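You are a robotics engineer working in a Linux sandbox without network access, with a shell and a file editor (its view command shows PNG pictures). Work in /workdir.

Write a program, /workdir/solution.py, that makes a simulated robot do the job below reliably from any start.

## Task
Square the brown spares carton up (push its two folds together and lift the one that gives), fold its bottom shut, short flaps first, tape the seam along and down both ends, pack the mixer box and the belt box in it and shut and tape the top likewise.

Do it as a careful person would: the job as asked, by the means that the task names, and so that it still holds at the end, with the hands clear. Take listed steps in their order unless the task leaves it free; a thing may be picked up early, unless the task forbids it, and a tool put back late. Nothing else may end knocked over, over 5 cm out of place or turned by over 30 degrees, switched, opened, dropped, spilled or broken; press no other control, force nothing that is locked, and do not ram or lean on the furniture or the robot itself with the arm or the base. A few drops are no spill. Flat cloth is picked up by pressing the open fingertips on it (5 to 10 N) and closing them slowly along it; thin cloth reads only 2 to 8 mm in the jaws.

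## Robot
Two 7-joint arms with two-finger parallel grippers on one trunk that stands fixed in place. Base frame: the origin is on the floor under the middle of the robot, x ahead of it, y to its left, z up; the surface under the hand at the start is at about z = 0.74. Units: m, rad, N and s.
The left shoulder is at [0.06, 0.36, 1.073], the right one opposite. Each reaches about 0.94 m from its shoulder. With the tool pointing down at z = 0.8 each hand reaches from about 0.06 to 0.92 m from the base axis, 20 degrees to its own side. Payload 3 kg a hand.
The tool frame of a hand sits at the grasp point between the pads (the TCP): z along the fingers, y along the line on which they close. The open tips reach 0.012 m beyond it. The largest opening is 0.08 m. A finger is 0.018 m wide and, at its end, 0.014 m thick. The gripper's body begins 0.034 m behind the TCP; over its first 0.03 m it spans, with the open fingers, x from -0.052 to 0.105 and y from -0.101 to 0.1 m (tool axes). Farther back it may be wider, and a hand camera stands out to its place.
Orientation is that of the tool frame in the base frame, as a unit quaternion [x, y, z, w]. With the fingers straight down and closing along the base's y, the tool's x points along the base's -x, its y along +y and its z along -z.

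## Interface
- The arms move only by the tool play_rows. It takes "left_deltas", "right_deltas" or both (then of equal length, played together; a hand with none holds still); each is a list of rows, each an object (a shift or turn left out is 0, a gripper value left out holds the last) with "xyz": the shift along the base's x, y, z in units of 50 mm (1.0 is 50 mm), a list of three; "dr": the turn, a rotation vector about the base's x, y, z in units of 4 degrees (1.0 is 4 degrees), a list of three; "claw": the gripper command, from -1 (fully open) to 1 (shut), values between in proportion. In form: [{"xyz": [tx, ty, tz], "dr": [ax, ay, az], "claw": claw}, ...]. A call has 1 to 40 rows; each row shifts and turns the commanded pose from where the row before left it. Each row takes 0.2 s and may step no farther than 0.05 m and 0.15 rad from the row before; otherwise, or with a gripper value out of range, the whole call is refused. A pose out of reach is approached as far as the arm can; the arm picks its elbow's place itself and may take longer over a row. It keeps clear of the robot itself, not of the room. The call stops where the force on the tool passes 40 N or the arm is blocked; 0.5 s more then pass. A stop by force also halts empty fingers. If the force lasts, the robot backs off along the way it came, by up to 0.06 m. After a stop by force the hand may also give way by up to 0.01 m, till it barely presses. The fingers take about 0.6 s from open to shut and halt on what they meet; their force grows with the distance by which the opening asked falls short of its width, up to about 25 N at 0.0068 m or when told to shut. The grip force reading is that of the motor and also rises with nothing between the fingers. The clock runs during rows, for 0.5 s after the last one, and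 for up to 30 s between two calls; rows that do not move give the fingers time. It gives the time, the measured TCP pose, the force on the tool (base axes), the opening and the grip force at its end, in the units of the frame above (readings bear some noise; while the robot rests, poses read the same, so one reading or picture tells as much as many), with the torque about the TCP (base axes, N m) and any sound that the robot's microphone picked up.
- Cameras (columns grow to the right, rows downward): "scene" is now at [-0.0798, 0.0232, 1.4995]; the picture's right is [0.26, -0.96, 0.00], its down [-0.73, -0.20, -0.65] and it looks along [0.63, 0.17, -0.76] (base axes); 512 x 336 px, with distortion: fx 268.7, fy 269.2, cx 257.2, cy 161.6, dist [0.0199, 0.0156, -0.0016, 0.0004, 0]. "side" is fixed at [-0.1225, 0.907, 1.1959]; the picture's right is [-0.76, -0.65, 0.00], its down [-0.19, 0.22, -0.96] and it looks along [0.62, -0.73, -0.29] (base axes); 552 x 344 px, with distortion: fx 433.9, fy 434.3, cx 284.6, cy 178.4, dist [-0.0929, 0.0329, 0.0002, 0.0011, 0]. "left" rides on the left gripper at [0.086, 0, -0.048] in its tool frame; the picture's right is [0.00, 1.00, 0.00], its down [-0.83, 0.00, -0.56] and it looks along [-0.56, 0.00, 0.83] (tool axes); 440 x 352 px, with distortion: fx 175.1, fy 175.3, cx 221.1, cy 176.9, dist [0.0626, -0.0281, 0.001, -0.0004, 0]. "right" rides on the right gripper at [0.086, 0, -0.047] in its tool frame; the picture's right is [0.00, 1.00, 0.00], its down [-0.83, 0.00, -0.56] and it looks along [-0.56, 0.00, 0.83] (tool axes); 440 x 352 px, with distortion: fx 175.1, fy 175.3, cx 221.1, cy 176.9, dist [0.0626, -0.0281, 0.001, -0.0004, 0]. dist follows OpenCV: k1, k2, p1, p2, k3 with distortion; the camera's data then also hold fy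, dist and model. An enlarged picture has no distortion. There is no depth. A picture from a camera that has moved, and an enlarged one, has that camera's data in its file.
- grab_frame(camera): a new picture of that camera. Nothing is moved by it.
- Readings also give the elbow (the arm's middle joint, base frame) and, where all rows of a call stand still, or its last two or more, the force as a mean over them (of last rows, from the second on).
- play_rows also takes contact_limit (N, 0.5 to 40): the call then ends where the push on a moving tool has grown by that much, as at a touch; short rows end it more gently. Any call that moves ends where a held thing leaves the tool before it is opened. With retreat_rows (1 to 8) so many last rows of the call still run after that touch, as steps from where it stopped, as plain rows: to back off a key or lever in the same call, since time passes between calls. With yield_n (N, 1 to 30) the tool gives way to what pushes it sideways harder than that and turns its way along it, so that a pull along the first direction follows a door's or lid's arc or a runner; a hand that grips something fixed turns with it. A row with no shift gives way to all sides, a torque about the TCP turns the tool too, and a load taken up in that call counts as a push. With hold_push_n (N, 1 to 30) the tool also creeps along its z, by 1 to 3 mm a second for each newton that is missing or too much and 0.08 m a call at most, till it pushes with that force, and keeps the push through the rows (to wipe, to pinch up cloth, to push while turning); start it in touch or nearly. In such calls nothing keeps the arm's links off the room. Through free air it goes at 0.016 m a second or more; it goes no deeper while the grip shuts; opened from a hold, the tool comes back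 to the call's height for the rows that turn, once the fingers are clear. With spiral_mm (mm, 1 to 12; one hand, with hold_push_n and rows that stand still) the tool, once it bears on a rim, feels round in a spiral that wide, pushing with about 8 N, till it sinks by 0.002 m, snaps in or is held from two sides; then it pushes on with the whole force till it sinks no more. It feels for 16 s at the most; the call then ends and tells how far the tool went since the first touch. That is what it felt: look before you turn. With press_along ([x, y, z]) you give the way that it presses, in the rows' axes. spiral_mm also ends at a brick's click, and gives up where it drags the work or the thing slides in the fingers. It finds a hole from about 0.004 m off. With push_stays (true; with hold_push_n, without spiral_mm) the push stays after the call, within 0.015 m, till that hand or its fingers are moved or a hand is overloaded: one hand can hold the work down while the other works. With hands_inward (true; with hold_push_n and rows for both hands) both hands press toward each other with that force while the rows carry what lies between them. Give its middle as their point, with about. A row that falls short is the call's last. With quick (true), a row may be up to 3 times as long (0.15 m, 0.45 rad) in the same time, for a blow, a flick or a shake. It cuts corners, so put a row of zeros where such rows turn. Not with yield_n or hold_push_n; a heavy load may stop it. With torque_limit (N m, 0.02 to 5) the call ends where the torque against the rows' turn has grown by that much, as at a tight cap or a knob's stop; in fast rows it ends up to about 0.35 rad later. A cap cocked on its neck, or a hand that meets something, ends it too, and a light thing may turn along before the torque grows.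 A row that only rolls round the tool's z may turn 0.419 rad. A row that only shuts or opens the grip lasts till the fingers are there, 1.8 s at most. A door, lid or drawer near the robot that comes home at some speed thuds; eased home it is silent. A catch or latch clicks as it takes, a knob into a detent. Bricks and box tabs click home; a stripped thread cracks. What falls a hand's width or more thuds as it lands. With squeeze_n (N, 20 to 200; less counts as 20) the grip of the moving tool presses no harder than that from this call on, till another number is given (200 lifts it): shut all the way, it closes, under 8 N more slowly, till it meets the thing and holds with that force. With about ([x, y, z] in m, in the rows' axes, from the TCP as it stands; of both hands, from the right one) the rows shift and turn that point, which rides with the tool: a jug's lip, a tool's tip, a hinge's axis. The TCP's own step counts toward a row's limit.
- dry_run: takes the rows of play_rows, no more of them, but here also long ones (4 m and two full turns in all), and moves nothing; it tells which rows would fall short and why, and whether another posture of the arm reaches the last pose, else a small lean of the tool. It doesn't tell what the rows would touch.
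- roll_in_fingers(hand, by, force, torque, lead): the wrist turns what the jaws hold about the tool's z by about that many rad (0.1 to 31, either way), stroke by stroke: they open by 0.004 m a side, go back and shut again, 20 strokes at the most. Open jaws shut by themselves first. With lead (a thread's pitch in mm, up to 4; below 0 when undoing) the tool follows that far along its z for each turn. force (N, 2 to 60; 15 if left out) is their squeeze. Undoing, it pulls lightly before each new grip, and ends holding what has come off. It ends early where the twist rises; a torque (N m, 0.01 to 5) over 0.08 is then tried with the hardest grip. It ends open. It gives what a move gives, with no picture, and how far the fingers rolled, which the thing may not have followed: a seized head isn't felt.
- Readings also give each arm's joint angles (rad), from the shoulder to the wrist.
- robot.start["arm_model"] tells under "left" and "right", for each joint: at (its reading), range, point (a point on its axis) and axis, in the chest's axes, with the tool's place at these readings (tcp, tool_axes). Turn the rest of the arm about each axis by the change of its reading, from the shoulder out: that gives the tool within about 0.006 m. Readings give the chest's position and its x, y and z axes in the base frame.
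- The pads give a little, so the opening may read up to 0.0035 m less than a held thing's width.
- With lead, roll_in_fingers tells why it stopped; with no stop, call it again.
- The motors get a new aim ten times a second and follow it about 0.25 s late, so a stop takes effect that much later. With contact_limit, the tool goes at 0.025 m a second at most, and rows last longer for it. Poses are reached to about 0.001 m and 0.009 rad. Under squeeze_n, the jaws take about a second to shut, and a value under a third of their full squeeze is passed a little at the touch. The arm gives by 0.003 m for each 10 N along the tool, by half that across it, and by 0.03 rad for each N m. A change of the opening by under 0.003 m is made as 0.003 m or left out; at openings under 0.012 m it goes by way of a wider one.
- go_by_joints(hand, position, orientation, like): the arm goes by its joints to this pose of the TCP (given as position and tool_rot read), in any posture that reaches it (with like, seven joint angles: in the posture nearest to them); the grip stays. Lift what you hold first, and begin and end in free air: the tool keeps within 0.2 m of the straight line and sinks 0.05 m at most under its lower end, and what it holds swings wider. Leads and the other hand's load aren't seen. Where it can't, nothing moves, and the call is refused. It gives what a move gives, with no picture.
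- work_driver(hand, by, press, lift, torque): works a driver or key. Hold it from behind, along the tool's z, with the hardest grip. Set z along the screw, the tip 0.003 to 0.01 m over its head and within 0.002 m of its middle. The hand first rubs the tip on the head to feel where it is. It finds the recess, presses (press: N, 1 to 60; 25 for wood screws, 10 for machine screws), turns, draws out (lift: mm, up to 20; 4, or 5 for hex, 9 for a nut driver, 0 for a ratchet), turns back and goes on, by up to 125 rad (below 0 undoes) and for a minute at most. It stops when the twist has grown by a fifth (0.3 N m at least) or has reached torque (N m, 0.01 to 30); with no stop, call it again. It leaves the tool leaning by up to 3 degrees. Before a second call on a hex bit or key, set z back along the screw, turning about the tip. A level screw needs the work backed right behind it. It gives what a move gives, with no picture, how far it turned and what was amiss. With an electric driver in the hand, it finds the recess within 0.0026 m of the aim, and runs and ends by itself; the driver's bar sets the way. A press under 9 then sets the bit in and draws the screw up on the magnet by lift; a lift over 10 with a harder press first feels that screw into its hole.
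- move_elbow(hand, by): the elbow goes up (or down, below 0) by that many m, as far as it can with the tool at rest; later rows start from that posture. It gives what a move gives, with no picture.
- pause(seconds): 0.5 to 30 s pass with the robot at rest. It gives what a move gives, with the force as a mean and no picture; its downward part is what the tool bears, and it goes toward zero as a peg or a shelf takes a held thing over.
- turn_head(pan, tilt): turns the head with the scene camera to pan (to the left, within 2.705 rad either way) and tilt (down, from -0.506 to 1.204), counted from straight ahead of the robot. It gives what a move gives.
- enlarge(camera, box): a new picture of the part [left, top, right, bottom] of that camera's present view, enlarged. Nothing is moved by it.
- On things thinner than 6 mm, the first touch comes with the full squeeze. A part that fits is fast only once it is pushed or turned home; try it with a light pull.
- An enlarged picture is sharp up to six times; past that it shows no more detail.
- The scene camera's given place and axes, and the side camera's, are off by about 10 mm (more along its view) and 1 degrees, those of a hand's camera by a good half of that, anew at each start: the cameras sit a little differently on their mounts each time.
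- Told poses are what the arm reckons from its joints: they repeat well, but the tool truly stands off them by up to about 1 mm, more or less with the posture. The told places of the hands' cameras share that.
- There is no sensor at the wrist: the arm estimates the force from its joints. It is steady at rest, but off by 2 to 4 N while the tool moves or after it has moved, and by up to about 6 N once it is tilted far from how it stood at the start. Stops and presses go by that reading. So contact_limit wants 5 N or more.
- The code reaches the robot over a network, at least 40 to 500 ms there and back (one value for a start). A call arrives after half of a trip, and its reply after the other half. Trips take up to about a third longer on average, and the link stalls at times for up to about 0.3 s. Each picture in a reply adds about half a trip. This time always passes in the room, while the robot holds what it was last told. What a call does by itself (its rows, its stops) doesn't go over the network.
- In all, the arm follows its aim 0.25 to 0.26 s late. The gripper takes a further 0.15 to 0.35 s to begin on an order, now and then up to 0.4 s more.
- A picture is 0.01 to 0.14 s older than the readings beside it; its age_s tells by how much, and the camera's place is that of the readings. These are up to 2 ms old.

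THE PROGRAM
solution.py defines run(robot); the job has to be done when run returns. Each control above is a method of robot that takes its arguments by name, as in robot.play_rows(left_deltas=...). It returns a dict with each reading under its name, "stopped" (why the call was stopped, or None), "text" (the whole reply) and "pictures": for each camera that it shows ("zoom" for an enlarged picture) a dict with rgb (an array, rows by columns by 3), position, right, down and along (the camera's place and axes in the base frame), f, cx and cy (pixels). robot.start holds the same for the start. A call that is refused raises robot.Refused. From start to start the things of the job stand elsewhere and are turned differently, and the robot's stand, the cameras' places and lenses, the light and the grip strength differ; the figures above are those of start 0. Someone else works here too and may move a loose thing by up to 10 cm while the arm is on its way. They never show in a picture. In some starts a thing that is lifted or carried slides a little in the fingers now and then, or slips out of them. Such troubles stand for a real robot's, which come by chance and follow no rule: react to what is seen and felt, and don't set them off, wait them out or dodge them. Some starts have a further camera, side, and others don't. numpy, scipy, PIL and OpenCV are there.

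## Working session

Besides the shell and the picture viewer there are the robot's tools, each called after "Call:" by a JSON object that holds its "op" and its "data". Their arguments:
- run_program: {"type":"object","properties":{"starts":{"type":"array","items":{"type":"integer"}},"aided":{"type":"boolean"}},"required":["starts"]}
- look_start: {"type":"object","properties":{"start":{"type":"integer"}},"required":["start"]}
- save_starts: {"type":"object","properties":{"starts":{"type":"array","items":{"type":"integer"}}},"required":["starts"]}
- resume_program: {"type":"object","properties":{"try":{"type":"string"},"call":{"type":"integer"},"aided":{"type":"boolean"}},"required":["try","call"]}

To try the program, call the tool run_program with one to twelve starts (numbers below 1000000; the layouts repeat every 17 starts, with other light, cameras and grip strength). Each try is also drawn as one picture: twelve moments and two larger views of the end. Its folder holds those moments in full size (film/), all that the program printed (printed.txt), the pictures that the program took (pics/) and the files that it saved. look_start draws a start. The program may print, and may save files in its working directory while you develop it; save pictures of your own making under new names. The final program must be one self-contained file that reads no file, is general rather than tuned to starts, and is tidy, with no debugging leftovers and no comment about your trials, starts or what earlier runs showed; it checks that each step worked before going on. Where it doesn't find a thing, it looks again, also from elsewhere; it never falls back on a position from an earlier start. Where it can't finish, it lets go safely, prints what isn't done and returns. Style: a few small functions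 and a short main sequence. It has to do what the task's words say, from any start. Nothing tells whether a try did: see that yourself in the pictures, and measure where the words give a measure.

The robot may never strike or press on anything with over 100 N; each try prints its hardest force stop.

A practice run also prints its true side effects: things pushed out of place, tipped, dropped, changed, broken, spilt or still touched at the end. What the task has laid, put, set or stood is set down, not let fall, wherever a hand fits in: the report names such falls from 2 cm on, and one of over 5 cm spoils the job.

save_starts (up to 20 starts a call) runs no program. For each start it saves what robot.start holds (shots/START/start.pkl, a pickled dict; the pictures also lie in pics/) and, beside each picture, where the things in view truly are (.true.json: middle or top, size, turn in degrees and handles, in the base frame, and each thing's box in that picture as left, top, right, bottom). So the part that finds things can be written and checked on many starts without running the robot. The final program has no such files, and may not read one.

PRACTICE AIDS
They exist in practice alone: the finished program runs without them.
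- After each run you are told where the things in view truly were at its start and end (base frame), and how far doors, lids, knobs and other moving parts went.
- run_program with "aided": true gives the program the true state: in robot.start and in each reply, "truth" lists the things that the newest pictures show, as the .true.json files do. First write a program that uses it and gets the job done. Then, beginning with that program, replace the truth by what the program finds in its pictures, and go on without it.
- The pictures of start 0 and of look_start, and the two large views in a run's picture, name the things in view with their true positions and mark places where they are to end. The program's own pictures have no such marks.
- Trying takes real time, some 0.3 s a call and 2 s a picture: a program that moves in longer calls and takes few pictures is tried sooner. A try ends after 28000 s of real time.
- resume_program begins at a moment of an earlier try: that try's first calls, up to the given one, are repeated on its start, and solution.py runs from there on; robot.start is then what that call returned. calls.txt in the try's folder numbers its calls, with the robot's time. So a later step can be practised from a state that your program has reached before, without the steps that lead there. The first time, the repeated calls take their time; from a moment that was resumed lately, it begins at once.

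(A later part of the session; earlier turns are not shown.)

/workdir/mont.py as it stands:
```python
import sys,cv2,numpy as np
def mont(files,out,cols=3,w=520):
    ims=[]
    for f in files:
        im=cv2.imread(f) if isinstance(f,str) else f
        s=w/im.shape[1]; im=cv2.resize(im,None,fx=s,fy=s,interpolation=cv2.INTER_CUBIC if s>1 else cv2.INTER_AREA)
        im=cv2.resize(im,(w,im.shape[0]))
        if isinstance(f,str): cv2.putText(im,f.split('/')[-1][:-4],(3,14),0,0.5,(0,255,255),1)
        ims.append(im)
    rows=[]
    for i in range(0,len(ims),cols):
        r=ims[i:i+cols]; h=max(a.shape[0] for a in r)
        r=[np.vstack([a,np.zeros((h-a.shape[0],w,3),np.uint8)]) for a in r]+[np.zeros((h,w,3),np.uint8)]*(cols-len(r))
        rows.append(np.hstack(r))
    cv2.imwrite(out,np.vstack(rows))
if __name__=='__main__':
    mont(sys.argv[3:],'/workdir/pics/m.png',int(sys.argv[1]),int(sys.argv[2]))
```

Call:
{"op": "run_program", "data": {"starts": [106,107,108,109,113,116,118,119,121,123]}}

```text
start 106: the program ran to its end; ended at 888 s after 364 calls; force stops 0; side effects: none; picture: runs/104_start106/film.png
truly, at the start (base frame, m): brown spares carton middle [0.598, -0.133, 0.742], turned -72.0 degrees; mixer box middle [0.596, 0.202, 0.759], turned 153.0 degrees; brown spares carton inside top [0.556, -0.147, 0.818], turned -72.0 degrees; belt box middle [0.501, 0.07, 0.757], turned 49.0 degrees; brown spares carton back bottom flap middle [0.561, -0.303, 0.751], turned to 0.0 degrees (shut 90.0, open 0.0); brown spares carton right bottom flap middle [0.576, -0.335, 0.744], turned to -0.0 degrees (shut 90.0, open 0.0); brown spares carton front bottom flap middle [0.514, -0.161, 0.742], turned to 0.0 degrees (shut 90.0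, open 0.0); brown spares carton back wall middle [0.646, -0.275, 0.751], turned to 178.0 degrees (shut 90.0, open 0.0); brown spares carton left bottom flap middle [0.507, -0.126, 0.748], turned to 0.0 degrees (shut 90.0, open 0.0); brown spares carton left wall middle [0.587, -0.099, 0.748], turned to 2.0 degrees (shut 90.0, open 0.0); red tape gun middle [0.622, -0.508, 0.769], turned -9.0 degrees; brown spares carton back top flap middle [0.73, -0.247, 0.751], turned to 0.0 degrees (shut 90.0, open 0.0); brown spares carton front top flap middle [0.683, -0.105, 0.742], turned to 0.0 degrees (shut 90.0, open 0.0); brown spares carton left top flap middle [0.668, -0.073, 0.748], turned to 0.0 degrees (shut 90.0, open 0.0)
truly, at the end (base frame, m): brown spares carton middle [0.585, -0.18, 0.792], turned -157.0 degrees; mixer box middle [0.553, -0.11, 0.762], turned 112.0 degrees; brown spares carton inside top [0.556, -0.109, 0.748], turned -157.0 degrees; belt box middle [0.553, -0.109, 0.798], turned 112.0 degrees; red tape gun middle [0.631, -0.51, 0.769], turned -8.0 degrees; brown spares carton front top flap middle [0.57, -0.144, 0.843], turned to 90.3 degrees (shut 90.0, open 0.0); brown spares carton right top flap middle [0.484, -0.137, 0.839], turned to 90.0 degrees (shut 90.0, open 0.0); brown spares carton back top flap middle [0.535, -0.076, 0.843], turned to 90.3 degrees (shut 90.0, open 0.0); brown spares carton back wall middle [0.52, -0.04, 0.792], turned to 92.5 degrees (shut 90.0, open 0.0); brown spares carton right wall middle [0.449, -0.153, 0.792], turned to 87.5 degrees (shut 90.0, open 0.0); brown spares carton left top flap middle [0.621, -0.083, 0.838], turned to 91.2 degrees (shut 90.0, open 0.0)
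truly, parts that move: brown spares carton back bottom flap turns from 90 (shut) to 0 (open) degrees: 0 at the start, -2.2 to 90.3 on the way, 90 at the end; brown spares carton right bottom flap turns from 90 (shut) to 0 (open) degrees: -0 at the start, -0 to 153.7 on the way, 89.7 at the end; brown spares carton front bottom flap turns from 90 (shut) to 0 (open) degrees: 0 at the start, 0 to 90.3 on the way, 90 at the end; brown spares carton back wall turns from 90 (shut) to 0 (open) degrees: 178 at the start, 45 to 178 on the way, 92.5 at the end; brown spares carton left bottom flap turns from 90 (shut) to 0 (open) degrees: 0 at the start, 0 to 152.1 on the way, 89.7 at the end; brown spares carton left wall turns from 90 (shut) to 0 (open) degrees: 2 at the start, 2 to 135 on the way, 87.5 at the end; brown spares carton back top flap turns from 90 (shut) to 0 (open) degrees: 0 at the start, -104.7 to 90.3 on the way, 90.3 at the end; brown spares carton front top flap turns from 90 (shut) to 0 (open) degrees: 0 at the start, -105 to 90.4 on the way, 90.3 at the end
The carton is packed, shut and taped.

start 107: the program ran to its end; ended at 932 s after 363 calls; force stops 0; side effects: none; picture: runs/104_start107/film.png
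truly, at the start (base frame, m): brown spares carton middle [0.67, -0.103, 0.742], turned -73.0 degrees; mixer box middle [0.696, 0.177, 0.759], turned -11.0 degrees; brown spares carton inside top [0.627, -0.116, 0.818], turned -73.0 degrees; belt box middle [0.549, 0.224, 0.757], turned -42.0 degrees; brown spares carton back bottom flap middle [0.63, -0.272, 0.751], turned to 0.0 degrees (shut 90.0, open 0.0); brown spares carton front bottom flap middle [0.585, -0.129, 0.742], turned to 0.0 degrees (shut 90.0, open 0.0); brown spares carton left bottom flap middle [0.578, -0.094, 0.748], turned to 0.0 degrees (shut 90.0, open 0.0); brown spares carton right bottom flap middle [0.644, -0.305, 0.744], turned to -0.0 degrees (shut 90.0, open 0.0); red tape gun middle [0.605, -0.449, 0.769], turned 0.0 degrees; brown spares carton back wall middle [0.715, -0.246, 0.751], turned to 178.0 degrees (shut 90.0, open 0.0); brown spares carton left wall middle [0.659, -0.069, 0.748], turned to 2.0 degrees (shut 90.0, open 0.0); brown spares carton left top flap middle [0.741, -0.044, 0.748], turned to 0.0 degrees (shut 90.0, open 0.0); brown spares carton front top flap middle [0.755, -0.076, 0.742], turned to 0.0 degrees (shut 90.0, open 0.0); brown spares carton back top flap middle [0.799, -0.219, 0.751], turned to 0.0 degrees (shut 90.0, open 0.0); brown spares carton right top flap middle [0.806, -0.254, 0.744], turned to -0.0 degrees (shut 90.0, open 0.0); invoice binder middle [1.04, 0.38, 0.865], turned -90.0 degrees
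truly, at the end (base frame, m): brown spares carton middle [0.587, -0.179, 0.792], turned -158.0 degrees; mixer box middle [0.555, -0.106, 0.762], turned -68.0 degrees; brown spares carton inside top [0.558, -0.108, 0.748], turned -158.0 degrees; belt box middle [0.555, -0.107, 0.798], turned -68.0 degrees; red tape gun middle [0.611, -0.449, 0.769], turned 1.0 degrees; brown spares carton front top flap middle [0.573, -0.143, 0.843], turned to 90.3 degrees (shut 90.0, open 0.0); brown spares carton right top flap middle [0.486, -0.135, 0.839], turned to 90.0 degrees (shut 90.0, open 0.0); brown spares carton back top flap middle [0.537, -0.074, 0.843], turned to 90.3 degrees (shut 90.0, open 0.0); brown spares carton back wall middle [0.523, -0.039, 0.792], turned to 92.5 degrees (shut 90.0, open 0.0); brown spares carton right wall middle [0.452, -0.151, 0.792], turned to 87.5 degrees (shut 90.0, open 0.0); brown spares carton left top flap middle [0.624, -0.082, 0.838], turned to 91.8 degrees (shut 90.0, open 0.0)
truly, parts that move: brown spares carton back bottom flap turns from 90 (shut) to 0 (open) degrees: 0 at the start, -2.3 to 90.3 on the way, 90 at the end; brown spares carton front bottom flap turns from 90 (shut) to 0 (open) degrees: 0 at the start, 0 to 90.3 on the way, 90 at the end; brown spares carton left bottom flap turns from 90 (shut) to 0 (open) degrees: 0 at the start, 0 to 151.6 on the way, 89.7 at the end; brown spares carton right bottom flap turns from 90 (shut) to 0 (open) degrees: -0 at the start, -0 to 152.4 on the way, 89.7 at the end; brown spares carton back wall turns from 90 (shut) to 0 (open) degrees: 178 at the start, 45.1 to 178 on the way, 92.5 at the end; brown spares carton left wall turns from 90 (shut) to 0 (open) degrees: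 2 at the start, 2 to 134.9 on the way, 87.5 at the end; brown spares carton left top flap turns from 90 (shut) to 0 (open) degrees: 0 at the start, -2.4 to 154.5 on the way, 91.8 at the end; brown spares carton front top flap turns from 90 (shut) to 0 (open) degrees: 0 at the start, -105.7 to 90.4 on the way, 90.3 at the end
The carton is packed, shut and taped.

start 108: the program ran to its end; ended at 831 s after 364 calls; force stops 0; side effects: none; picture: runs/104_start108/film.png
truly, at the start (base frame, m): brown spares carton middle [0.585, -0.135, 0.742], turned -90.0 degrees; mixer box middle [0.672, 0.179, 0.759], turned 172.0 degrees; brown spares carton inside top [0.54, -0.135, 0.818], turned -90.0 degrees; belt box middle [0.48, 0.047, 0.757], turned 154.0 degrees; brown spares carton back bottom flap middle [0.496, -0.285, 0.751], turned to 0.0 degrees (shut 90.0, open 0.0); brown spares carton back wall middle [0.585, -0.285, 0.751], turned to 178.0 degrees (shut 90.0, open 0.0); brown spares carton right bottom flap middle [0.5, -0.32, 0.744], turned to -0.0 degrees (shut 90.0, open 0.0); brown spares carton front bottom flap middle [0.496, -0.135, 0.742], turned to 0.0 degrees (shut 90.0, open 0.0); brown spares carton right wall middle [0.585, -0.32, 0.744], turned to 2.0 degrees (shut 90.0, open 0.0); brown spares carton left bottom flap middle [0.5, -0.1, 0.748], turned to 0.0 degrees (shut 90.0, open 0.0); brown spares carton left wall middle [0.585, -0.1, 0.748], turned to 2.0 degrees (shut 90.0, open 0.0); brown spares carton back top flap middle [0.674, -0.285, 0.751], turned to 0.0 degrees (shut 90.0, open 0.0); brown spares carton right top flap middle [0.67, -0.32, 0.744], turned to -0.0 degrees (shut 90.0, open 0.0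); brown spares carton front top flap middle [0.674, -0.135, 0.742], turned to 0.0 degrees (shut 90.0, open 0.0); brown spares carton left top flap middle [0.67, -0.1, 0.748], turned to 0.0 degrees (shut 90.0, open 0.0); red tape gun middle [0.619, -0.536, 0.769], turned 10.0 degrees
truly, at the end (base frame, m): brown spares carton middle [0.587, -0.18, 0.792], turned -158.0 degrees; mixer box middle [0.555, -0.109, 0.762], turned 112.0 degrees; brown spares carton inside top [0.558, -0.109, 0.748], turned -158.0 degrees; belt box middle [0.554, -0.107, 0.798], turned 112.0 degrees; red tape gun middle [0.624, -0.535, 0.769], turned 11.0 degrees; brown spares carton front top flap middle [0.572, -0.145, 0.843], turned to 90.3 degrees (shut 90.0, open 0.0); brown spares carton right top flap middle [0.486, -0.136, 0.839], turned to 90.0 degrees (shut 90.0, open 0.0); brown spares carton back top flap middle [0.537, -0.075, 0.843], turned to 90.3 degrees (shut 90.0, open 0.0); brown spares carton back wall middle [0.523, -0.04, 0.792], turned to 92.5 degrees (shut 90.0, open 0.0); brown spares carton right wall middle [0.451, -0.152, 0.792], turned to 87.5 degrees (shut 90.0, open 0.0); brown spares carton left top flap middle [0.624, -0.084, 0.839], turned to 90.0 degrees (shut 90.0, open 0.0)
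truly, parts that move: brown spares carton back bottom flap turns from 90 (shut) to 0 (open) degrees: 0 at the start, -2.2 to 90.3 on the way, 90 at the end; brown spares carton back wall turns from 90 (shut) to 0 (open) degrees: 178 at the start, 45 to 178 on the way, 92.5 at the end; brown spares carton right bottom flap turns from 90 (shut) to 0 (open) degrees: -0 at the start, -0 to 153.4 on the way, 89.7 at the end; brown spares carton front bottom flap turns from 90 (shut) to 0 (open) degrees: 0 at the start, 0 to 90.3 on the way, 90 at the end; brown spares carton right wall turns from 90 (shut) to 0 (open) degrees: 2 at the start, 2 to 135 on the way, 87.5 at the end; brown spares carton left bottom flap turns from 90 (shut) to 0 (open) degrees: 0 at the start, 0 to 153 on the way, 89.7 at the end; brown spares carton left wall turns from 90 (shut) to 0 (open) degrees: 2 at the start, 2 to 135 on the way, 87.5 at the end; brown spares carton back top flap turns from 90 (shut) to 0 (open) degrees: 0 at the start, -105.5 to 90.3 on the way, 90.3 at the end
The carton is packed, shut and taped.

start 109: the program ran to its end; ended at 960 s after 375 calls; force stops 0; side effects: none; picture: runs/104_start109/film.png
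truly, at the start (base frame, m): brown spares carton middle [0.531, -0.117, 0.742], turned -73.0 degrees; mixer box middle [0.404, 0.101, 0.759], turned -134.0 degrees; brown spares carton inside top [0.488, -0.13, 0.818], turned -73.0 degrees; belt box middle [0.589, 0.101, 0.757], turned 107.0 degrees; brown spares carton left top flap middle [0.602, -0.058, 0.748], turned to 0.0 degrees (shut 90.0, open 0.0); brown spares carton right bottom flap middle [0.505, -0.318, 0.744], turned to -0.0 degrees (shut 90.0, open 0.0); brown spares carton back bottom flap middle [0.491, -0.286, 0.751], turned to 0.0 degrees (shut 90.0, open 0.0); brown spares carton right wall middle [0.586, -0.293, 0.744], turned to 2.0 degrees (shut 90.0, open 0.0); brown spares carton back wall middle [0.575, -0.26, 0.751], turned to 178.0 degrees (shut 90.0, open 0.0); brown spares carton front top flap middle [0.616, -0.09, 0.742], turned to 0.0 degrees (shut 90.0, open 0.0); brown spares carton back top flap middle [0.66, -0.233, 0.751], turned to 0.0 degrees (shut 90.0, open 0.0); brown spares carton left wall middle [0.521, -0.083, 0.748], turned to 2.0 degrees (shut 90.0, open 0.0); invoice binder middle [0.94, 0.33, 0.865], turned -90.0 degrees; red tape gun middle [0.5, -0.583, 0.769], turned 20.0 degrees; brown spares carton front bottom flap middle [0.446, -0.143, 0.742], turned to 0.0 degrees (shut 90.0, open 0.0); brown spares carton left bottom flap middle [0.44, -0.108, 0.748], turned to 0.0 degrees (shut 90.0, open 0.0)
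truly, at the end (base frame, m): brown spares carton middle [0.586, -0.18, 0.792], turned -157.0 degrees; mixer box middle [0.554, -0.108, 0.762], turned -68.0 degrees; brown spares carton inside top [0.557, -0.109, 0.748], turned -157.0 degrees; belt box middle [0.555, -0.107, 0.798], turned 112.0 degrees; red tape gun middle [0.507, -0.581, 0.769], turned 19.0 degrees; brown spares carton front top flap middle [0.572, -0.144, 0.843], turned to 90.3 degrees (shut 90.0, open 0.0); brown spares carton right top flap middle [0.485, -0.137, 0.839], turned to 90.0 degrees (shut 90.0, open 0.0); brown spares carton back top flap middle [0.536, -0.076, 0.843], turned to 90.3 degrees (shut 90.0, open 0.0); brown spares carton back wall middle [0.522, -0.04, 0.792], turned to 92.5 degrees (shut 90.0, open 0.0); brown spares carton right wall middle [0.451, -0.153, 0.792], turned to 87.5 degrees (shut 90.0, open 0.0); brown spares carton left top flap middle [0.623, -0.083, 0.839], turned to 90.7 degrees (shut 90.0, open 0.0)
truly, parts that move: brown spares carton left top flap turns from 90 (shut) to 0 (open) degrees: 0 at the start, -2.9 to 152.9 on the way, 90.7 at the end; brown spares carton right bottom flap turns from 90 (shut) to 0 (open) degrees: -0 at the start, -0 to 152 on the way, 89.7 at the end; brown spares carton back bottom flap turns from 90 (shut) to 0 (open) degrees: 0 at the start, -2.2 to 90.3 on the way, 90 at the end; brown spares carton right wall turns from 90 (shut) to 0 (open) degrees: 2 at the start, 2 to 135 on the way, 87.5 at the end; brown spares carton back wall turns from 90 (shut) to 0 (open) degrees: 178 at the start, 45 to 178 on the way, 92.5 at the end; brown spares carton front top flap turns from 90 (shut) to 0 (open) degrees: 0 at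 the start, -106.4 to 90.4 on the way, 90.3 at the end; brown spares carton back top flap turns from 90 (shut) to 0 (open) degrees: 0 at the start, -106.4 to 90.3 on the way, 90.3 at the end; brown spares carton left wall turns from 90 (shut) to 0 (open) degrees: 2 at the start, 2 to 135 on the way, 87.5 at the end
The carton is packed, shut and taped.

start 113: the program ran to its end; ended at 1066 s after 430 calls; force stops 0; side effects: none; picture: runs/104_start113/film.png
truly, at the start (base frame, m): brown spares carton middle [0.356, -0.053, 0.742], turned -78.0 degrees; mixer box middle [0.477, 0.204, 0.759], turned 45.0 degrees; brown spares carton inside top [0.312, -0.062, 0.818], turned -78.0 degrees; belt box middle [0.535, 0.068, 0.757], turned 44.0 degrees; brown spares carton back top flap middle [0.473, -0.183, 0.751], turned to 0.0 degrees (shut 90.0, open 0.0); leaflet middle [0.876, -0.18, 0.873], turned -74.0 degrees; brown spares carton back wall middle [0.386, -0.2, 0.751], turned to 178.0 degrees (shut 90.0, open 0.0); brown spares carton front top flap middle [0.443, -0.036, 0.742], turned to 0.0 degrees (shut 90.0, open 0.0); red tape gun middle [0.572, -0.541, 0.769], turned 19.0 degrees; brown spares carton left top flap middle [0.432, -0.002, 0.748], turned to 0.0 degrees (shut 90.0, open 0.0); invoice binder middle [0.89, 0.33, 0.865], turned -90.0 degrees; brown spares carton back bottom flap middle [0.299, -0.218, 0.751], turned to 0.0 degrees (shut 90.0, open 0.0); brown spares carton left wall middle [0.349, -0.019, 0.748], turned to 2.0 degrees (shut 90.0, open 0.0)
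truly, at the end (base frame, m): brown spares carton middle [0.586, -0.179, 0.792], turned -158.0 degrees; mixer box middle [0.554, -0.108, 0.762], turned 112.0 degrees; brown spares carton inside top [0.557, -0.108, 0.748], turned -158.0 degrees; belt box middle [0.553, -0.107, 0.798], turned 112.0 degrees; red tape gun middle [0.581, -0.538, 0.769], turned 18.0 degrees; brown spares carton front top flap middle [0.571, -0.143, 0.843], turned to 90.3 degrees (shut 90.0, open 0.0); brown spares carton right top flap middle [0.485, -0.136, 0.839], turned to 90.0 degrees (shut 90.0, open 0.0); brown spares carton back top flap middle [0.536, -0.074, 0.843], turned to 90.3 degrees (shut 90.0, open 0.0); brown spares carton back wall middle [0.521, -0.039, 0.792], turned to 92.5 degrees (shut 90.0, open 0.0); brown spares carton right wall middle [0.45, -0.152, 0.792], turned to 87.5 degrees (shut 90.0, open 0.0); brown spares carton left top flap middle [0.622, -0.082, 0.838], turned to 91.0 degrees (shut 90.0, open 0.0)
truly, parts that move: brown spares carton back top flap turns from 90 (shut) to 0 (open) degrees: 0 at the start, -107.7 to 90.3 on the way, 90.3 at the end; brown spares carton back wall turns from 90 (shut) to 0 (open) degrees: 178 at the start, 45 to 178 on the way, 92.5 at the end; brown spares carton front top flap turns from 90 (shut) to 0 (open) degrees: 0 at the start, -108.1 to 90.4 on the way, 90.3 at the end; brown spares carton left top flap turns from 90 (shut) to 0 (open) degrees: 0 at the start, -3.1 to 153.3 on the way, 91 at the end; brown spares carton back bottom flap turns from 90 (shut) to 0 (open) degrees: 0 at the start, -2.3 to 90.4 on the way, 90 at the end; brown spares carton left wall turns from 90 (shut) to 0 (open) degrees: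 2 at the start, 2 to 135 on the way, 87.5 at the end; brown spares carton left bottom flap turns from 90 (shut) to 0 (open) degrees: 0 at the start, 0 to 153.5 on the way, 89.7 at the end; brown spares carton front bottom flap turns from 90 (shut) to 0 (open) degrees: 0 at the start, 0 to 90.4 on the way, 90 at the end
The carton is packed, shut and taped.

start 116: the program ran to its end; ended at 890 s after 376 calls; force stops 0; side effects: none; picture: runs/104_start116/film.png
truly, at the start (base frame, m): brown spares carton middle [0.374, -0.12, 0.742], turned -94.0 degrees; mixer box middle [0.304, 0.115, 0.759], turned -85.0 degrees; brown spares carton inside top [0.33, -0.117, 0.818], turned -94.0 degrees; belt box middle [0.557, 0.059, 0.757], turned 164.0 degrees; brown spares carton back top flap middle [0.453, -0.275, 0.751], turned to 0.0 degrees (shut 90.0, open 0.0); red tape gun middle [0.486, -0.48, 0.769], turned 23.0 degrees; brown spares carton front top flap middle [0.463, -0.125, 0.742], turned to 0.0 degrees (shut 90.0, open 0.0); brown spares carton back wall middle [0.365, -0.269, 0.751], turned to 178.0 degrees (shut 90.0, open 0.0); leaflet middle [0.845, -0.136, 0.873], turned -87.0 degrees; brown spares carton left top flap middle [0.461, -0.09, 0.748], turned to 0.0 degrees (shut 90.0, open 0.0); brown spares carton left wall middle [0.377, -0.085, 0.748], turned to 2.0 degrees (shut 90.0, open 0.0); brown spares carton back bottom flap middle [0.276, -0.263, 0.751], turned to 0.0 degrees (shut 90.0, open 0.0); brown spares carton left bottom flap middle [0.292, -0.079, 0.748], turned to 0.0 degrees (shut 90.0, open 0.0)
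truly, at the end (base frame, m): brown spares carton middle [0.581, -0.179, 0.792], turned -157.0 degrees; mixer box middle [0.549, -0.108, 0.762], turned -68.0 degrees; brown spares carton inside top [0.552, -0.109, 0.748], turned -157.0 degrees; belt box middle [0.548, -0.107, 0.798], turned 113.0 degrees; red tape gun middle [0.489, -0.478, 0.769], turned 23.0 degrees; brown spares carton front top flap middle [0.567, -0.144, 0.843], turned to 90.3 degrees (shut 90.0, open 0.0); brown spares carton right top flap middle [0.48, -0.137, 0.839], turned to 90.0 degrees (shut 90.0, open 0.0); brown spares carton back top flap middle [0.531, -0.075, 0.843], turned to 90.3 degrees (shut 90.0, open 0.0); brown spares carton back wall middle [0.516, -0.04, 0.792], turned to 92.5 degrees (shut 90.0, open 0.0); brown spares carton right wall middle [0.445, -0.153, 0.792], turned to 87.5 degrees (shut 90.0, open 0.0); brown spares carton left top flap middle [0.617, -0.083, 0.838], turned to 91.7 degrees (shut 90.0, open 0.0)
truly, parts that move: brown spares carton back top flap turns from 90 (shut) to 0 (open) degrees: 0 at the start, -105.4 to 90.3 on the way, 90.3 at the end; brown spares carton front top flap turns from 90 (shut) to 0 (open) degrees: 0 at the start, -106.4 to 90.4 on the way, 90.3 at the end; brown spares carton back wall turns from 90 (shut) to 0 (open) degrees: 178 at the start, 45 to 178 on the way, 92.5 at the end; brown spares carton left top flap turns from 90 (shut) to 0 (open) degrees: 0 at the start, -3.6 to 154.9 on the way, 91.7 at the end; brown spares carton left wall turns from 90 (shut) to 0 (open) degrees: 2 at the start, 2 to 135 on the way, 87.5 at the end; brown spares carton back bottom flap turns from 90 (shut) to 0 (open) degrees: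 0 at the start, -2.3 to 90.3 on the way, 90 at the end; brown spares carton left bottom flap turns from 90 (shut) to 0 (open) degrees: 0 at the start, 0 to 151.1 on the way, 89.7 at the end; brown spares carton front bottom flap turns from 90 (shut) to 0 (open) degrees: 0 at the start, 0 to 90.3 on the way, 90 at the end
The carton is packed, shut and taped.

start 118: the program ran to its end; ended at 1072 s after 393 calls; force stops 0; side effects: none; picture: runs/104_start118/film.png
truly, at the start (base frame, m): brown spares carton middle [0.428, -0.118, 0.742], turned -111.0 degrees; mixer box middle [0.328, 0.16, 0.759], turned -162.0 degrees; brown spares carton inside top [0.387, -0.102, 0.818], turned -111.0 degrees; belt box middle [0.546, 0.086, 0.757], turned -157.0 degrees; brown spares carton back top flap middle [0.458, -0.29, 0.751], turned to 0.0 degrees (shut 90.0, open 0.0); brown spares carton front top flap middle [0.511, -0.15, 0.742], turned to 0.0 degrees (shut 90.0, open 0.0); brown spares carton left top flap middle [0.52, -0.115, 0.748], turned to 0.0 degrees (shut 90.0, open 0.0); brown spares carton back wall middle [0.375, -0.258, 0.751], turned to 178.0 degrees (shut 90.0, open 0.0); red tape gun middle [0.407, -0.505, 0.769], turned 22.0 degrees; brown spares carton left wall middle [0.441, -0.085, 0.748], turned to 2.0 degrees (shut 90.0, open 0.0); leaflet middle [0.844, -0.114, 0.873], turned -89.0 degrees; brown spares carton back bottom flap middle [0.292, -0.227, 0.751], turned to 0.0 degrees (shut 90.0, open 0.0); invoice binder middle [0.84, 0.33, 0.865], turned -90.0 degrees; brown spares carton right bottom flap middle [0.283, -0.261, 0.744], turned to -0.0 degrees (shut 90.0, open 0.0); brown spares carton front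 bottom flap middle [0.345, -0.086, 0.742], turned to 0.0 degrees (shut 90.0, open 0.0); brown spares carton left bottom flap middle [0.361, -0.055, 0.748], turned to 0.0 degrees (shut 90.0, open 0.0)
truly, at the end (base frame, m): brown spares carton middle [0.577, -0.177, 0.792], turned -157.0 degrees; mixer box middle [0.544, -0.107, 0.762], turned 113.0 degrees; brown spares carton inside top [0.547, -0.107, 0.748], turned -157.0 degrees; belt box middle [0.543, -0.108, 0.798], turned -66.0 degrees; red tape gun middle [0.414, -0.503, 0.769], turned 23.0 degrees; brown spares carton front top flap middle [0.562, -0.142, 0.843], turned to 90.3 degrees (shut 90.0, open 0.0); brown spares carton right top flap middle [0.475, -0.136, 0.839], turned to 90.0 degrees (shut 90.0, open 0.0); brown spares carton back top flap middle [0.526, -0.074, 0.843], turned to 90.3 degrees (shut 90.0, open 0.0); brown spares carton back wall middle [0.511, -0.039, 0.792], turned to 92.5 degrees (shut 90.0, open 0.0); invoice binder middle [0.84, 0.33, 0.865], turned -90.0 degrees; brown spares carton right wall middle [0.441, -0.152, 0.792], turned to 87.5 degrees (shut 90.0, open 0.0); brown spares carton left top flap middle [0.612, -0.08, 0.838], turned to 91.6 degrees (shut 90.0, open 0.0)
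truly, parts that move: brown spares carton back top flap turns from 90 (shut) to 0 (open) degrees: 0 at the start, -104.5 to 90.3 on the way, 90.3 at the end; brown spares carton front top flap turns from 90 (shut) to 0 (open) degrees: 0 at the start, -105.9 to 90.4 on the way, 90.3 at the end; brown spares carton left top flap turns from 90 (shut) to 0 (open) degrees: 0 at the start, -2.3 to 153.7 on the way, 91.6 at the end; brown spares carton back wall turns from 90 (shut) to 0 (open) degrees: 178 at the start, 45 to 178 on the way, 92.5 at the end; brown spares carton left wall turns from 90 (shut) to 0 (open) degrees: 2 at the start, 2 to 135 on the way, 87.5 at the end; brown spares carton back bottom flap turns from 90 (shut) to 0 (open) degrees: 0 at the start, -2.4 to 90.3 on the way, 90 at the end; brown spares carton right bottom flap turns from 90 (shut) to 0 (open) degrees: -0 at the start, -0 to 152.2 on the way, 89.7 at the end; brown spares carton front bottom flap turns from 90 (shut) to 0 (open) degrees: 0 at the start, 0 to 90.3 on the way, 90 at the end
Trouble: stopped in row 6 (left hand): the held thing left the tool; the commanded pose is now the measured one
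The carton is packed, shut and taped.

start 119: the program ran to its end; ended at 892 s after 379 calls; force stops 0; side effects: none; picture: runs/104_start119/film.png
truly, at the start (base frame, m): brown spares carton middle [0.586, -0.001, 0.742], turned -15.0 degrees; mixer box middle [0.657, 0.244, 0.759], turned -178.0 degrees; brown spares carton inside top [0.575, -0.044, 0.818], turned -15.0 degrees; belt box middle [0.441, 0.292, 0.757], turned 155.0 degrees; red tape gun middle [0.54, -0.276, 0.769], turned 8.0 degrees; brown spares carton back bottom flap middle [0.709, -0.125, 0.751], turned to 0.0 degrees (shut 90.0, open 0.0); brown spares carton right bottom flap middle [0.743, -0.131, 0.744], turned to -0.0 degrees (shut 90.0, open 0.0); brown spares carton front bottom flap middle [0.564, -0.087, 0.742], turned to 0.0 degrees (shut 90.0, open 0.0); brown spares carton left bottom flap middle [0.531, -0.074, 0.748], turned to 0.0 degrees (shut 90.0, open 0.0); brown spares carton back wall middle [0.731, -0.039, 0.751], turned to 178.0 degrees (shut 90.0, open 0.0); brown spares carton left top flap middle [0.574, 0.09, 0.748], turned to 0.0 degrees (shut 90.0, open 0.0); brown spares carton front top flap middle [0.609, 0.085, 0.742], turned to 0.0 degrees (shut 90.0, open 0.0); brown spares carton left wall middle [0.553, 0.008, 0.748], turned to 2.0 degrees (shut 90.0, open 0.0); brown spares carton back top flap middle [0.754, 0.046, 0.751], turned to 0.0 degrees (shut 90.0, open 0.0); brown spares carton right top flap middle [0.787, 0.034, 0.744], turned to -0.0 degrees (shut 90.0, open 0.0)
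truly, at the end (base frame, m): brown spares carton middle [0.587, -0.128, 0.792], turned -158.0 degrees; mixer box middle [0.555, -0.056, 0.762], turned 112.0 degrees; brown spares carton inside top [0.558, -0.057, 0.748], turned -158.0 degrees; belt box middle [0.554, -0.056, 0.798], turned 111.0 degrees; brown spares carton back top flap middle [0.538, -0.024, 0.843], turned to 90.3 degrees (shut 90.0, open 0.0); red tape gun middle [0.541, -0.281, 0.769], turned 10.0 degrees; brown spares carton back wall middle [0.524, 0.012, 0.792], turned to 92.5 degrees (shut 90.0, open 0.0); brown spares carton left top flap middle [0.624, -0.032, 0.839], turned to 90.1 degrees (shut 90.0, open 0.0); brown spares carton right top flap middle [0.486, -0.085, 0.839], turned to 90.0 degrees (shut 90.0, open 0.0); brown spares carton front top flap middle [0.573, -0.093, 0.843], turned to 90.3 degrees (shut 90.0, open 0.0); brown spares carton left wall middle [0.659, -0.017, 0.792], turned to 87.5 degrees (shut 90.0, open 0.0); brown spares carton back bottom flap middle [0.538, -0.024, 0.742], turned to 90.0 degrees (shut 90.0, open 0.0)
truly, parts that move: brown spares carton back bottom flap turns from 90 (shut) to 0 (open) degrees: 0 at the start, -2.1 to 90.3 on the way, 90 at the end; brown spares carton right bottom flap turns from 90 (shut) to 0 (open) degrees: -0 at the start, -0 to 150 on the way, 89.7 at the end; brown spares carton front bottom flap turns from 90 (shut) to 0 (open) degrees: 0 at the start, 0 to 90.3 on the way, 90 at the end; brown spares carton left bottom flap turns from 90 (shut) to 0 (open) degrees: 0 at the start, 0 to 153.6 on the way, 89.7 at the end; brown spares carton back wall turns from 90 (shut) to 0 (open) degrees: 178 at the start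, 45 to 178 on the way, 92.5 at the end; brown spares carton left top flap turns from 90 (shut) to 0 (open) degrees: 0 at the start, -2.9 to 152 on the way, 90.1 at the end; brown spares carton front top flap turns from 90 (shut) to 0 (open) degrees: 0 at the start, -105.7 to 90.3 on the way, 90.3 at the end; brown spares carton left wall turns from 90 (shut) to 0 (open) degrees: 2 at the start, 2 to 135 on the way, 87.5 at the end
Trouble: stopped in row 15 (left hand): the held thing left the tool; the commanded pose is now the measured one
The carton is packed, shut and taped.

start 121: the program ran to its end; ended at 855 s after 366 calls; force stops 0; side effects: none; picture: runs/104_start121/film.png
truly, at the start (base frame, m): brown spares carton middle [0.646, 0.01, 0.742], turned -83.0 degrees; mixer box middle [0.466, 0.143, 0.759], turned 94.0 degrees; brown spares carton inside top [0.602, 0.004, 0.818], turned -83.0 degrees; belt box middle [0.589, 0.247, 0.757], turned 57.0 degrees; brown spares carton back bottom flap middle [0.575, -0.15, 0.751], turned to 0.0 degrees (shut 90.0, open 0.0); brown spares carton back wall middle [0.663, -0.139, 0.751], turned to 178.0 degrees (shut 90.0, open 0.0); brown spares carton front bottom flap middle [0.558, -0.001, 0.742], turned to 0.0 degrees (shut 90.0, open 0.0); brown spares carton left bottom flap middle [0.558, 0.035, 0.748], turned to 0.0 degrees (shut 90.0, open 0.0); brown spares carton back top flap middle [0.752, -0.129, 0.751], turned to 0.0 degrees (shut 90.0, open 0.0); red tape gun middle [0.666, -0.377, 0.769], turned 24.0 degrees; brown spares carton left wall middle [0.642, 0.045, 0.748], turned to 2.0 degrees (shut 90.0, open 0.0); brown spares carton front top flap middle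 [0.734, 0.02, 0.742], turned to 0.0 degrees (shut 90.0, open 0.0); brown spares carton left top flap middle [0.726, 0.054, 0.748], turned to 0.0 degrees (shut 90.0, open 0.0)
truly, at the end (base frame, m): brown spares carton middle [0.588, -0.179, 0.792], turned -158.0 degrees; mixer box middle [0.558, -0.108, 0.762], turned 112.0 degrees; brown spares carton inside top [0.559, -0.108, 0.748], turned -158.0 degrees; belt box middle [0.558, -0.108, 0.798], turned 112.0 degrees; red tape gun middle [0.669, -0.374, 0.769], turned 25.0 degrees; brown spares carton front top flap middle [0.573, -0.144, 0.843], turned to 90.3 degrees (shut 90.0, open 0.0); brown spares carton right top flap middle [0.487, -0.135, 0.839], turned to 90.0 degrees (shut 90.0, open 0.0); brown spares carton back top flap middle [0.539, -0.074, 0.843], turned to 90.3 degrees (shut 90.0, open 0.0); brown spares carton back wall middle [0.525, -0.039, 0.792], turned to 92.6 degrees (shut 90.0, open 0.0); brown spares carton right wall middle [0.452, -0.15, 0.792], turned to 87.4 degrees (shut 90.0, open 0.0); brown spares carton left top flap middle [0.625, -0.083, 0.839], turned to 90.4 degrees (shut 90.0, open 0.0)
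truly, parts that move: brown spares carton back bottom flap turns from 90 (shut) to 0 (open) degrees: 0 at the start, -2.2 to 90.3 on the way, 90 at the end; brown spares carton back wall turns from 90 (shut) to 0 (open) degrees: 178 at the start, 45 to 178 on the way, 92.6 at the end; brown spares carton front bottom flap turns from 90 (shut) to 0 (open) degrees: 0 at the start, 0 to 90.3 on the way, 90 at the end; brown spares carton left bottom flap turns from 90 (shut) to 0 (open) degrees: 0 at the start, 0 to 151.2 on the way, 89.7 at the end; brown spares carton back top flap turns from 90 (shut) to 0 (open) degrees: 0 at the start, -105.2 to 90.3 on the way, 90.3 at the end; brown spares carton left wall turns from 90 (shut) to 0 (open) degrees: 2 at the start, 2 to 135 on the way, 87.4 at the end; brown spares carton front top flap turns from 90 (shut) to 0 (open) degrees: 0 at the start, -106.4 to 90.3 on the way, 90.3 at the end; brown spares carton left top flap turns from 90 (shut) to 0 (open) degrees: 0 at the start, -3.2 to 152.5 on the way, 90.4 at the end
The carton is packed, shut and taped.

start 123: the program ran to its end; ended at 972 s after 364 calls; force stops 0; side effects: none; picture: runs/104_start123/film.png
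truly, at the start (base frame, m): brown spares carton middle [0.598, -0.133, 0.742], turned -72.0 degrees; mixer box middle [0.596, 0.201, 0.759], turned 153.0 degrees; brown spares carton inside top [0.556, -0.147, 0.818], turned -72.0 degrees; belt box middle [0.501, 0.07, 0.757], turned 49.0 degrees; brown spares carton back bottom flap middle [0.561, -0.303, 0.751], turned to 0.0 degrees (shut 90.0, open 0.0); brown spares carton back wall middle [0.646, -0.275, 0.751], turned to 178.0 degrees (shut 90.0, open 0.0); brown spares carton right bottom flap middle [0.576, -0.335, 0.744], turned to -0.0 degrees (shut 90.0, open 0.0); brown spares carton front bottom flap middle [0.514, -0.161, 0.742], turned to 0.0 degrees (shut 90.0, open 0.0); brown spares carton left bottom flap middle [0.507, -0.126, 0.748], turned to 0.0 degrees (shut 90.0, open 0.0); brown spares carton left wall middle [0.587, -0.1, 0.748], turned to 2.0 degrees (shut 90.0, open 0.0); brown spares carton back top flap middle [0.73, -0.247, 0.751], turned to 0.0 degrees (shut 90.0, open 0.0); brown spares carton front top flap middle [0.683, -0.105, 0.742], turned to 0.0 degrees (shut 90.0, open 0.0); brown spares carton left top flap middle [0.668, -0.073, 0.748], turned to 0.0 degrees (shut 90.0, open 0.0); red tape gun middle [0.622, -0.509, 0.769], turned -9.0 degrees; leaflet middle [0.942, -0.167, 0.873], turned -93.0 degrees
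truly, at the end (base frame, m): brown spares carton middle [0.587, -0.178, 0.792], turned -158.0 degrees; mixer box middle [0.556, -0.108, 0.762], turned 112.0 degrees; brown spares carton inside top [0.558, -0.107, 0.748], turned -158.0 degrees; belt box middle [0.554, -0.109, 0.798], turned 112.0 degrees; red tape gun middle [0.626, -0.509, 0.769], turned -9.0 degrees; brown spares carton front top flap middle [0.572, -0.143, 0.843], turned to 90.3 degrees (shut 90.0, open 0.0); brown spares carton right top flap middle [0.486, -0.135, 0.839], turned to 90.0 degrees (shut 90.0, open 0.0); brown spares carton back top flap middle [0.537, -0.074, 0.843], turned to 90.3 degrees (shut 90.0, open 0.0); brown spares carton back wall middle [0.523, -0.038, 0.792], turned to 92.5 degrees (shut 90.0, open 0.0); brown spares carton right wall middle [0.451, -0.15, 0.792], turned to 87.5 degrees (shut 90.0, open 0.0); brown spares carton left top flap middle [0.624, -0.082, 0.838], turned to 91.1 degrees (shut 90.0, open 0.0)
truly, parts that move: brown spares carton back bottom flap turns from 90 (shut) to 0 (open) degrees: 0 at the start, -2.3 to 90.3 on the way, 90 at the end; brown spares carton back wall turns from 90 (shut) to 0 (open) degrees: 178 at the start, 45 to 178 on the way, 92.5 at the end; brown spares carton right bottom flap turns from 90 (shut) to 0 (open) degrees: -0 at the start, -0 to 151.6 on the way, 89.7 at the end; brown spares carton front bottom flap turns from 90 (shut) to 0 (open) degrees: 0 at the start, 0 to 90.3 on the way, 90 at the end; brown spares carton left bottom flap turns from 90 (shut) to 0 (open) degrees: 0 at the start, 0 to 151.8 on the way, 89.7 at the end; brown spares carton left wall turns from 90 (shut) to 0 (open) degrees: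 2 at the start, 2 to 135 on the way, 87.5 at the end; brown spares carton back top flap turns from 90 (shut) to 0 (open) degrees: 0 at the start, -104.9 to 90.3 on the way, 90.3 at the end; brown spares carton front top flap turns from 90 (shut) to 0 (open) degrees: 0 at the start, -105.5 to 90.4 on the way, 90.3 at the end
The carton is packed, shut and taped.
```

```bash
cd /workdir; cat ends.py; python3 ends.py runs/104_start1*; cmp solution.py old/104/solution.py && echo same
```

```text
"""the last look of each start: scene (near tail) and left hand (far tail)"""
import sys,glob,json,cv2,numpy as np
from mont import mont
ims=[]
for d in sys.argv[1:]:
    F=sorted(glob.glob('runs/%s/pics/*_zoom.png'%d)); J=[json.load(open(f[:-4]+'.json')) for f in F]
    k=max(i for i,j in enumerate(J) if j['position'][0]>0.4 and j['position'][1]>-0.05)
    a=cv2.resize(cv2.imread(F[k-1]),(330,230),interpolation=cv2.INTER_AREA); b=cv2.imread(F[k]); h,w=b.shape[:2]
    b=cv2.resize(b[int(h*.25):int(h*.65),int(w*.38):int(w*.7)],(230,230),interpolation=cv2.INTER_CUBIC)
    im=np.hstack([a,np.clip(b*1.25,0,255).astype(np.uint8)]); cv2.putText(im,d,(3,14),0,0.5,(0,255,255),1); ims.append(im)
mont(ims,'pics/m.png',3,560)
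same
Traceback (most recent call last):
  File "/workdir/ends.py", line 7, in <module>
    k=max(i for i,j in enumerate(J) if j['position'][0]>0.4 and j['position'][1]>-0.05)
ValueError: max() iterable argument is empty
```

View /workdir/pics/m.png

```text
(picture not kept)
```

```bash
cd /workdir && python3 ends.py $(cd runs; ls -d 104_start1*) && cp pics/m.png pics/ends104.png && python3 - <<'E'
import cv2
from mont import mont
mont([cv2.imread('runs/104_start%d/film.png'%s)[:600] for s in (118,119)],'pics/slips104.png',1,1280)
E
```

```text
(no output)
```

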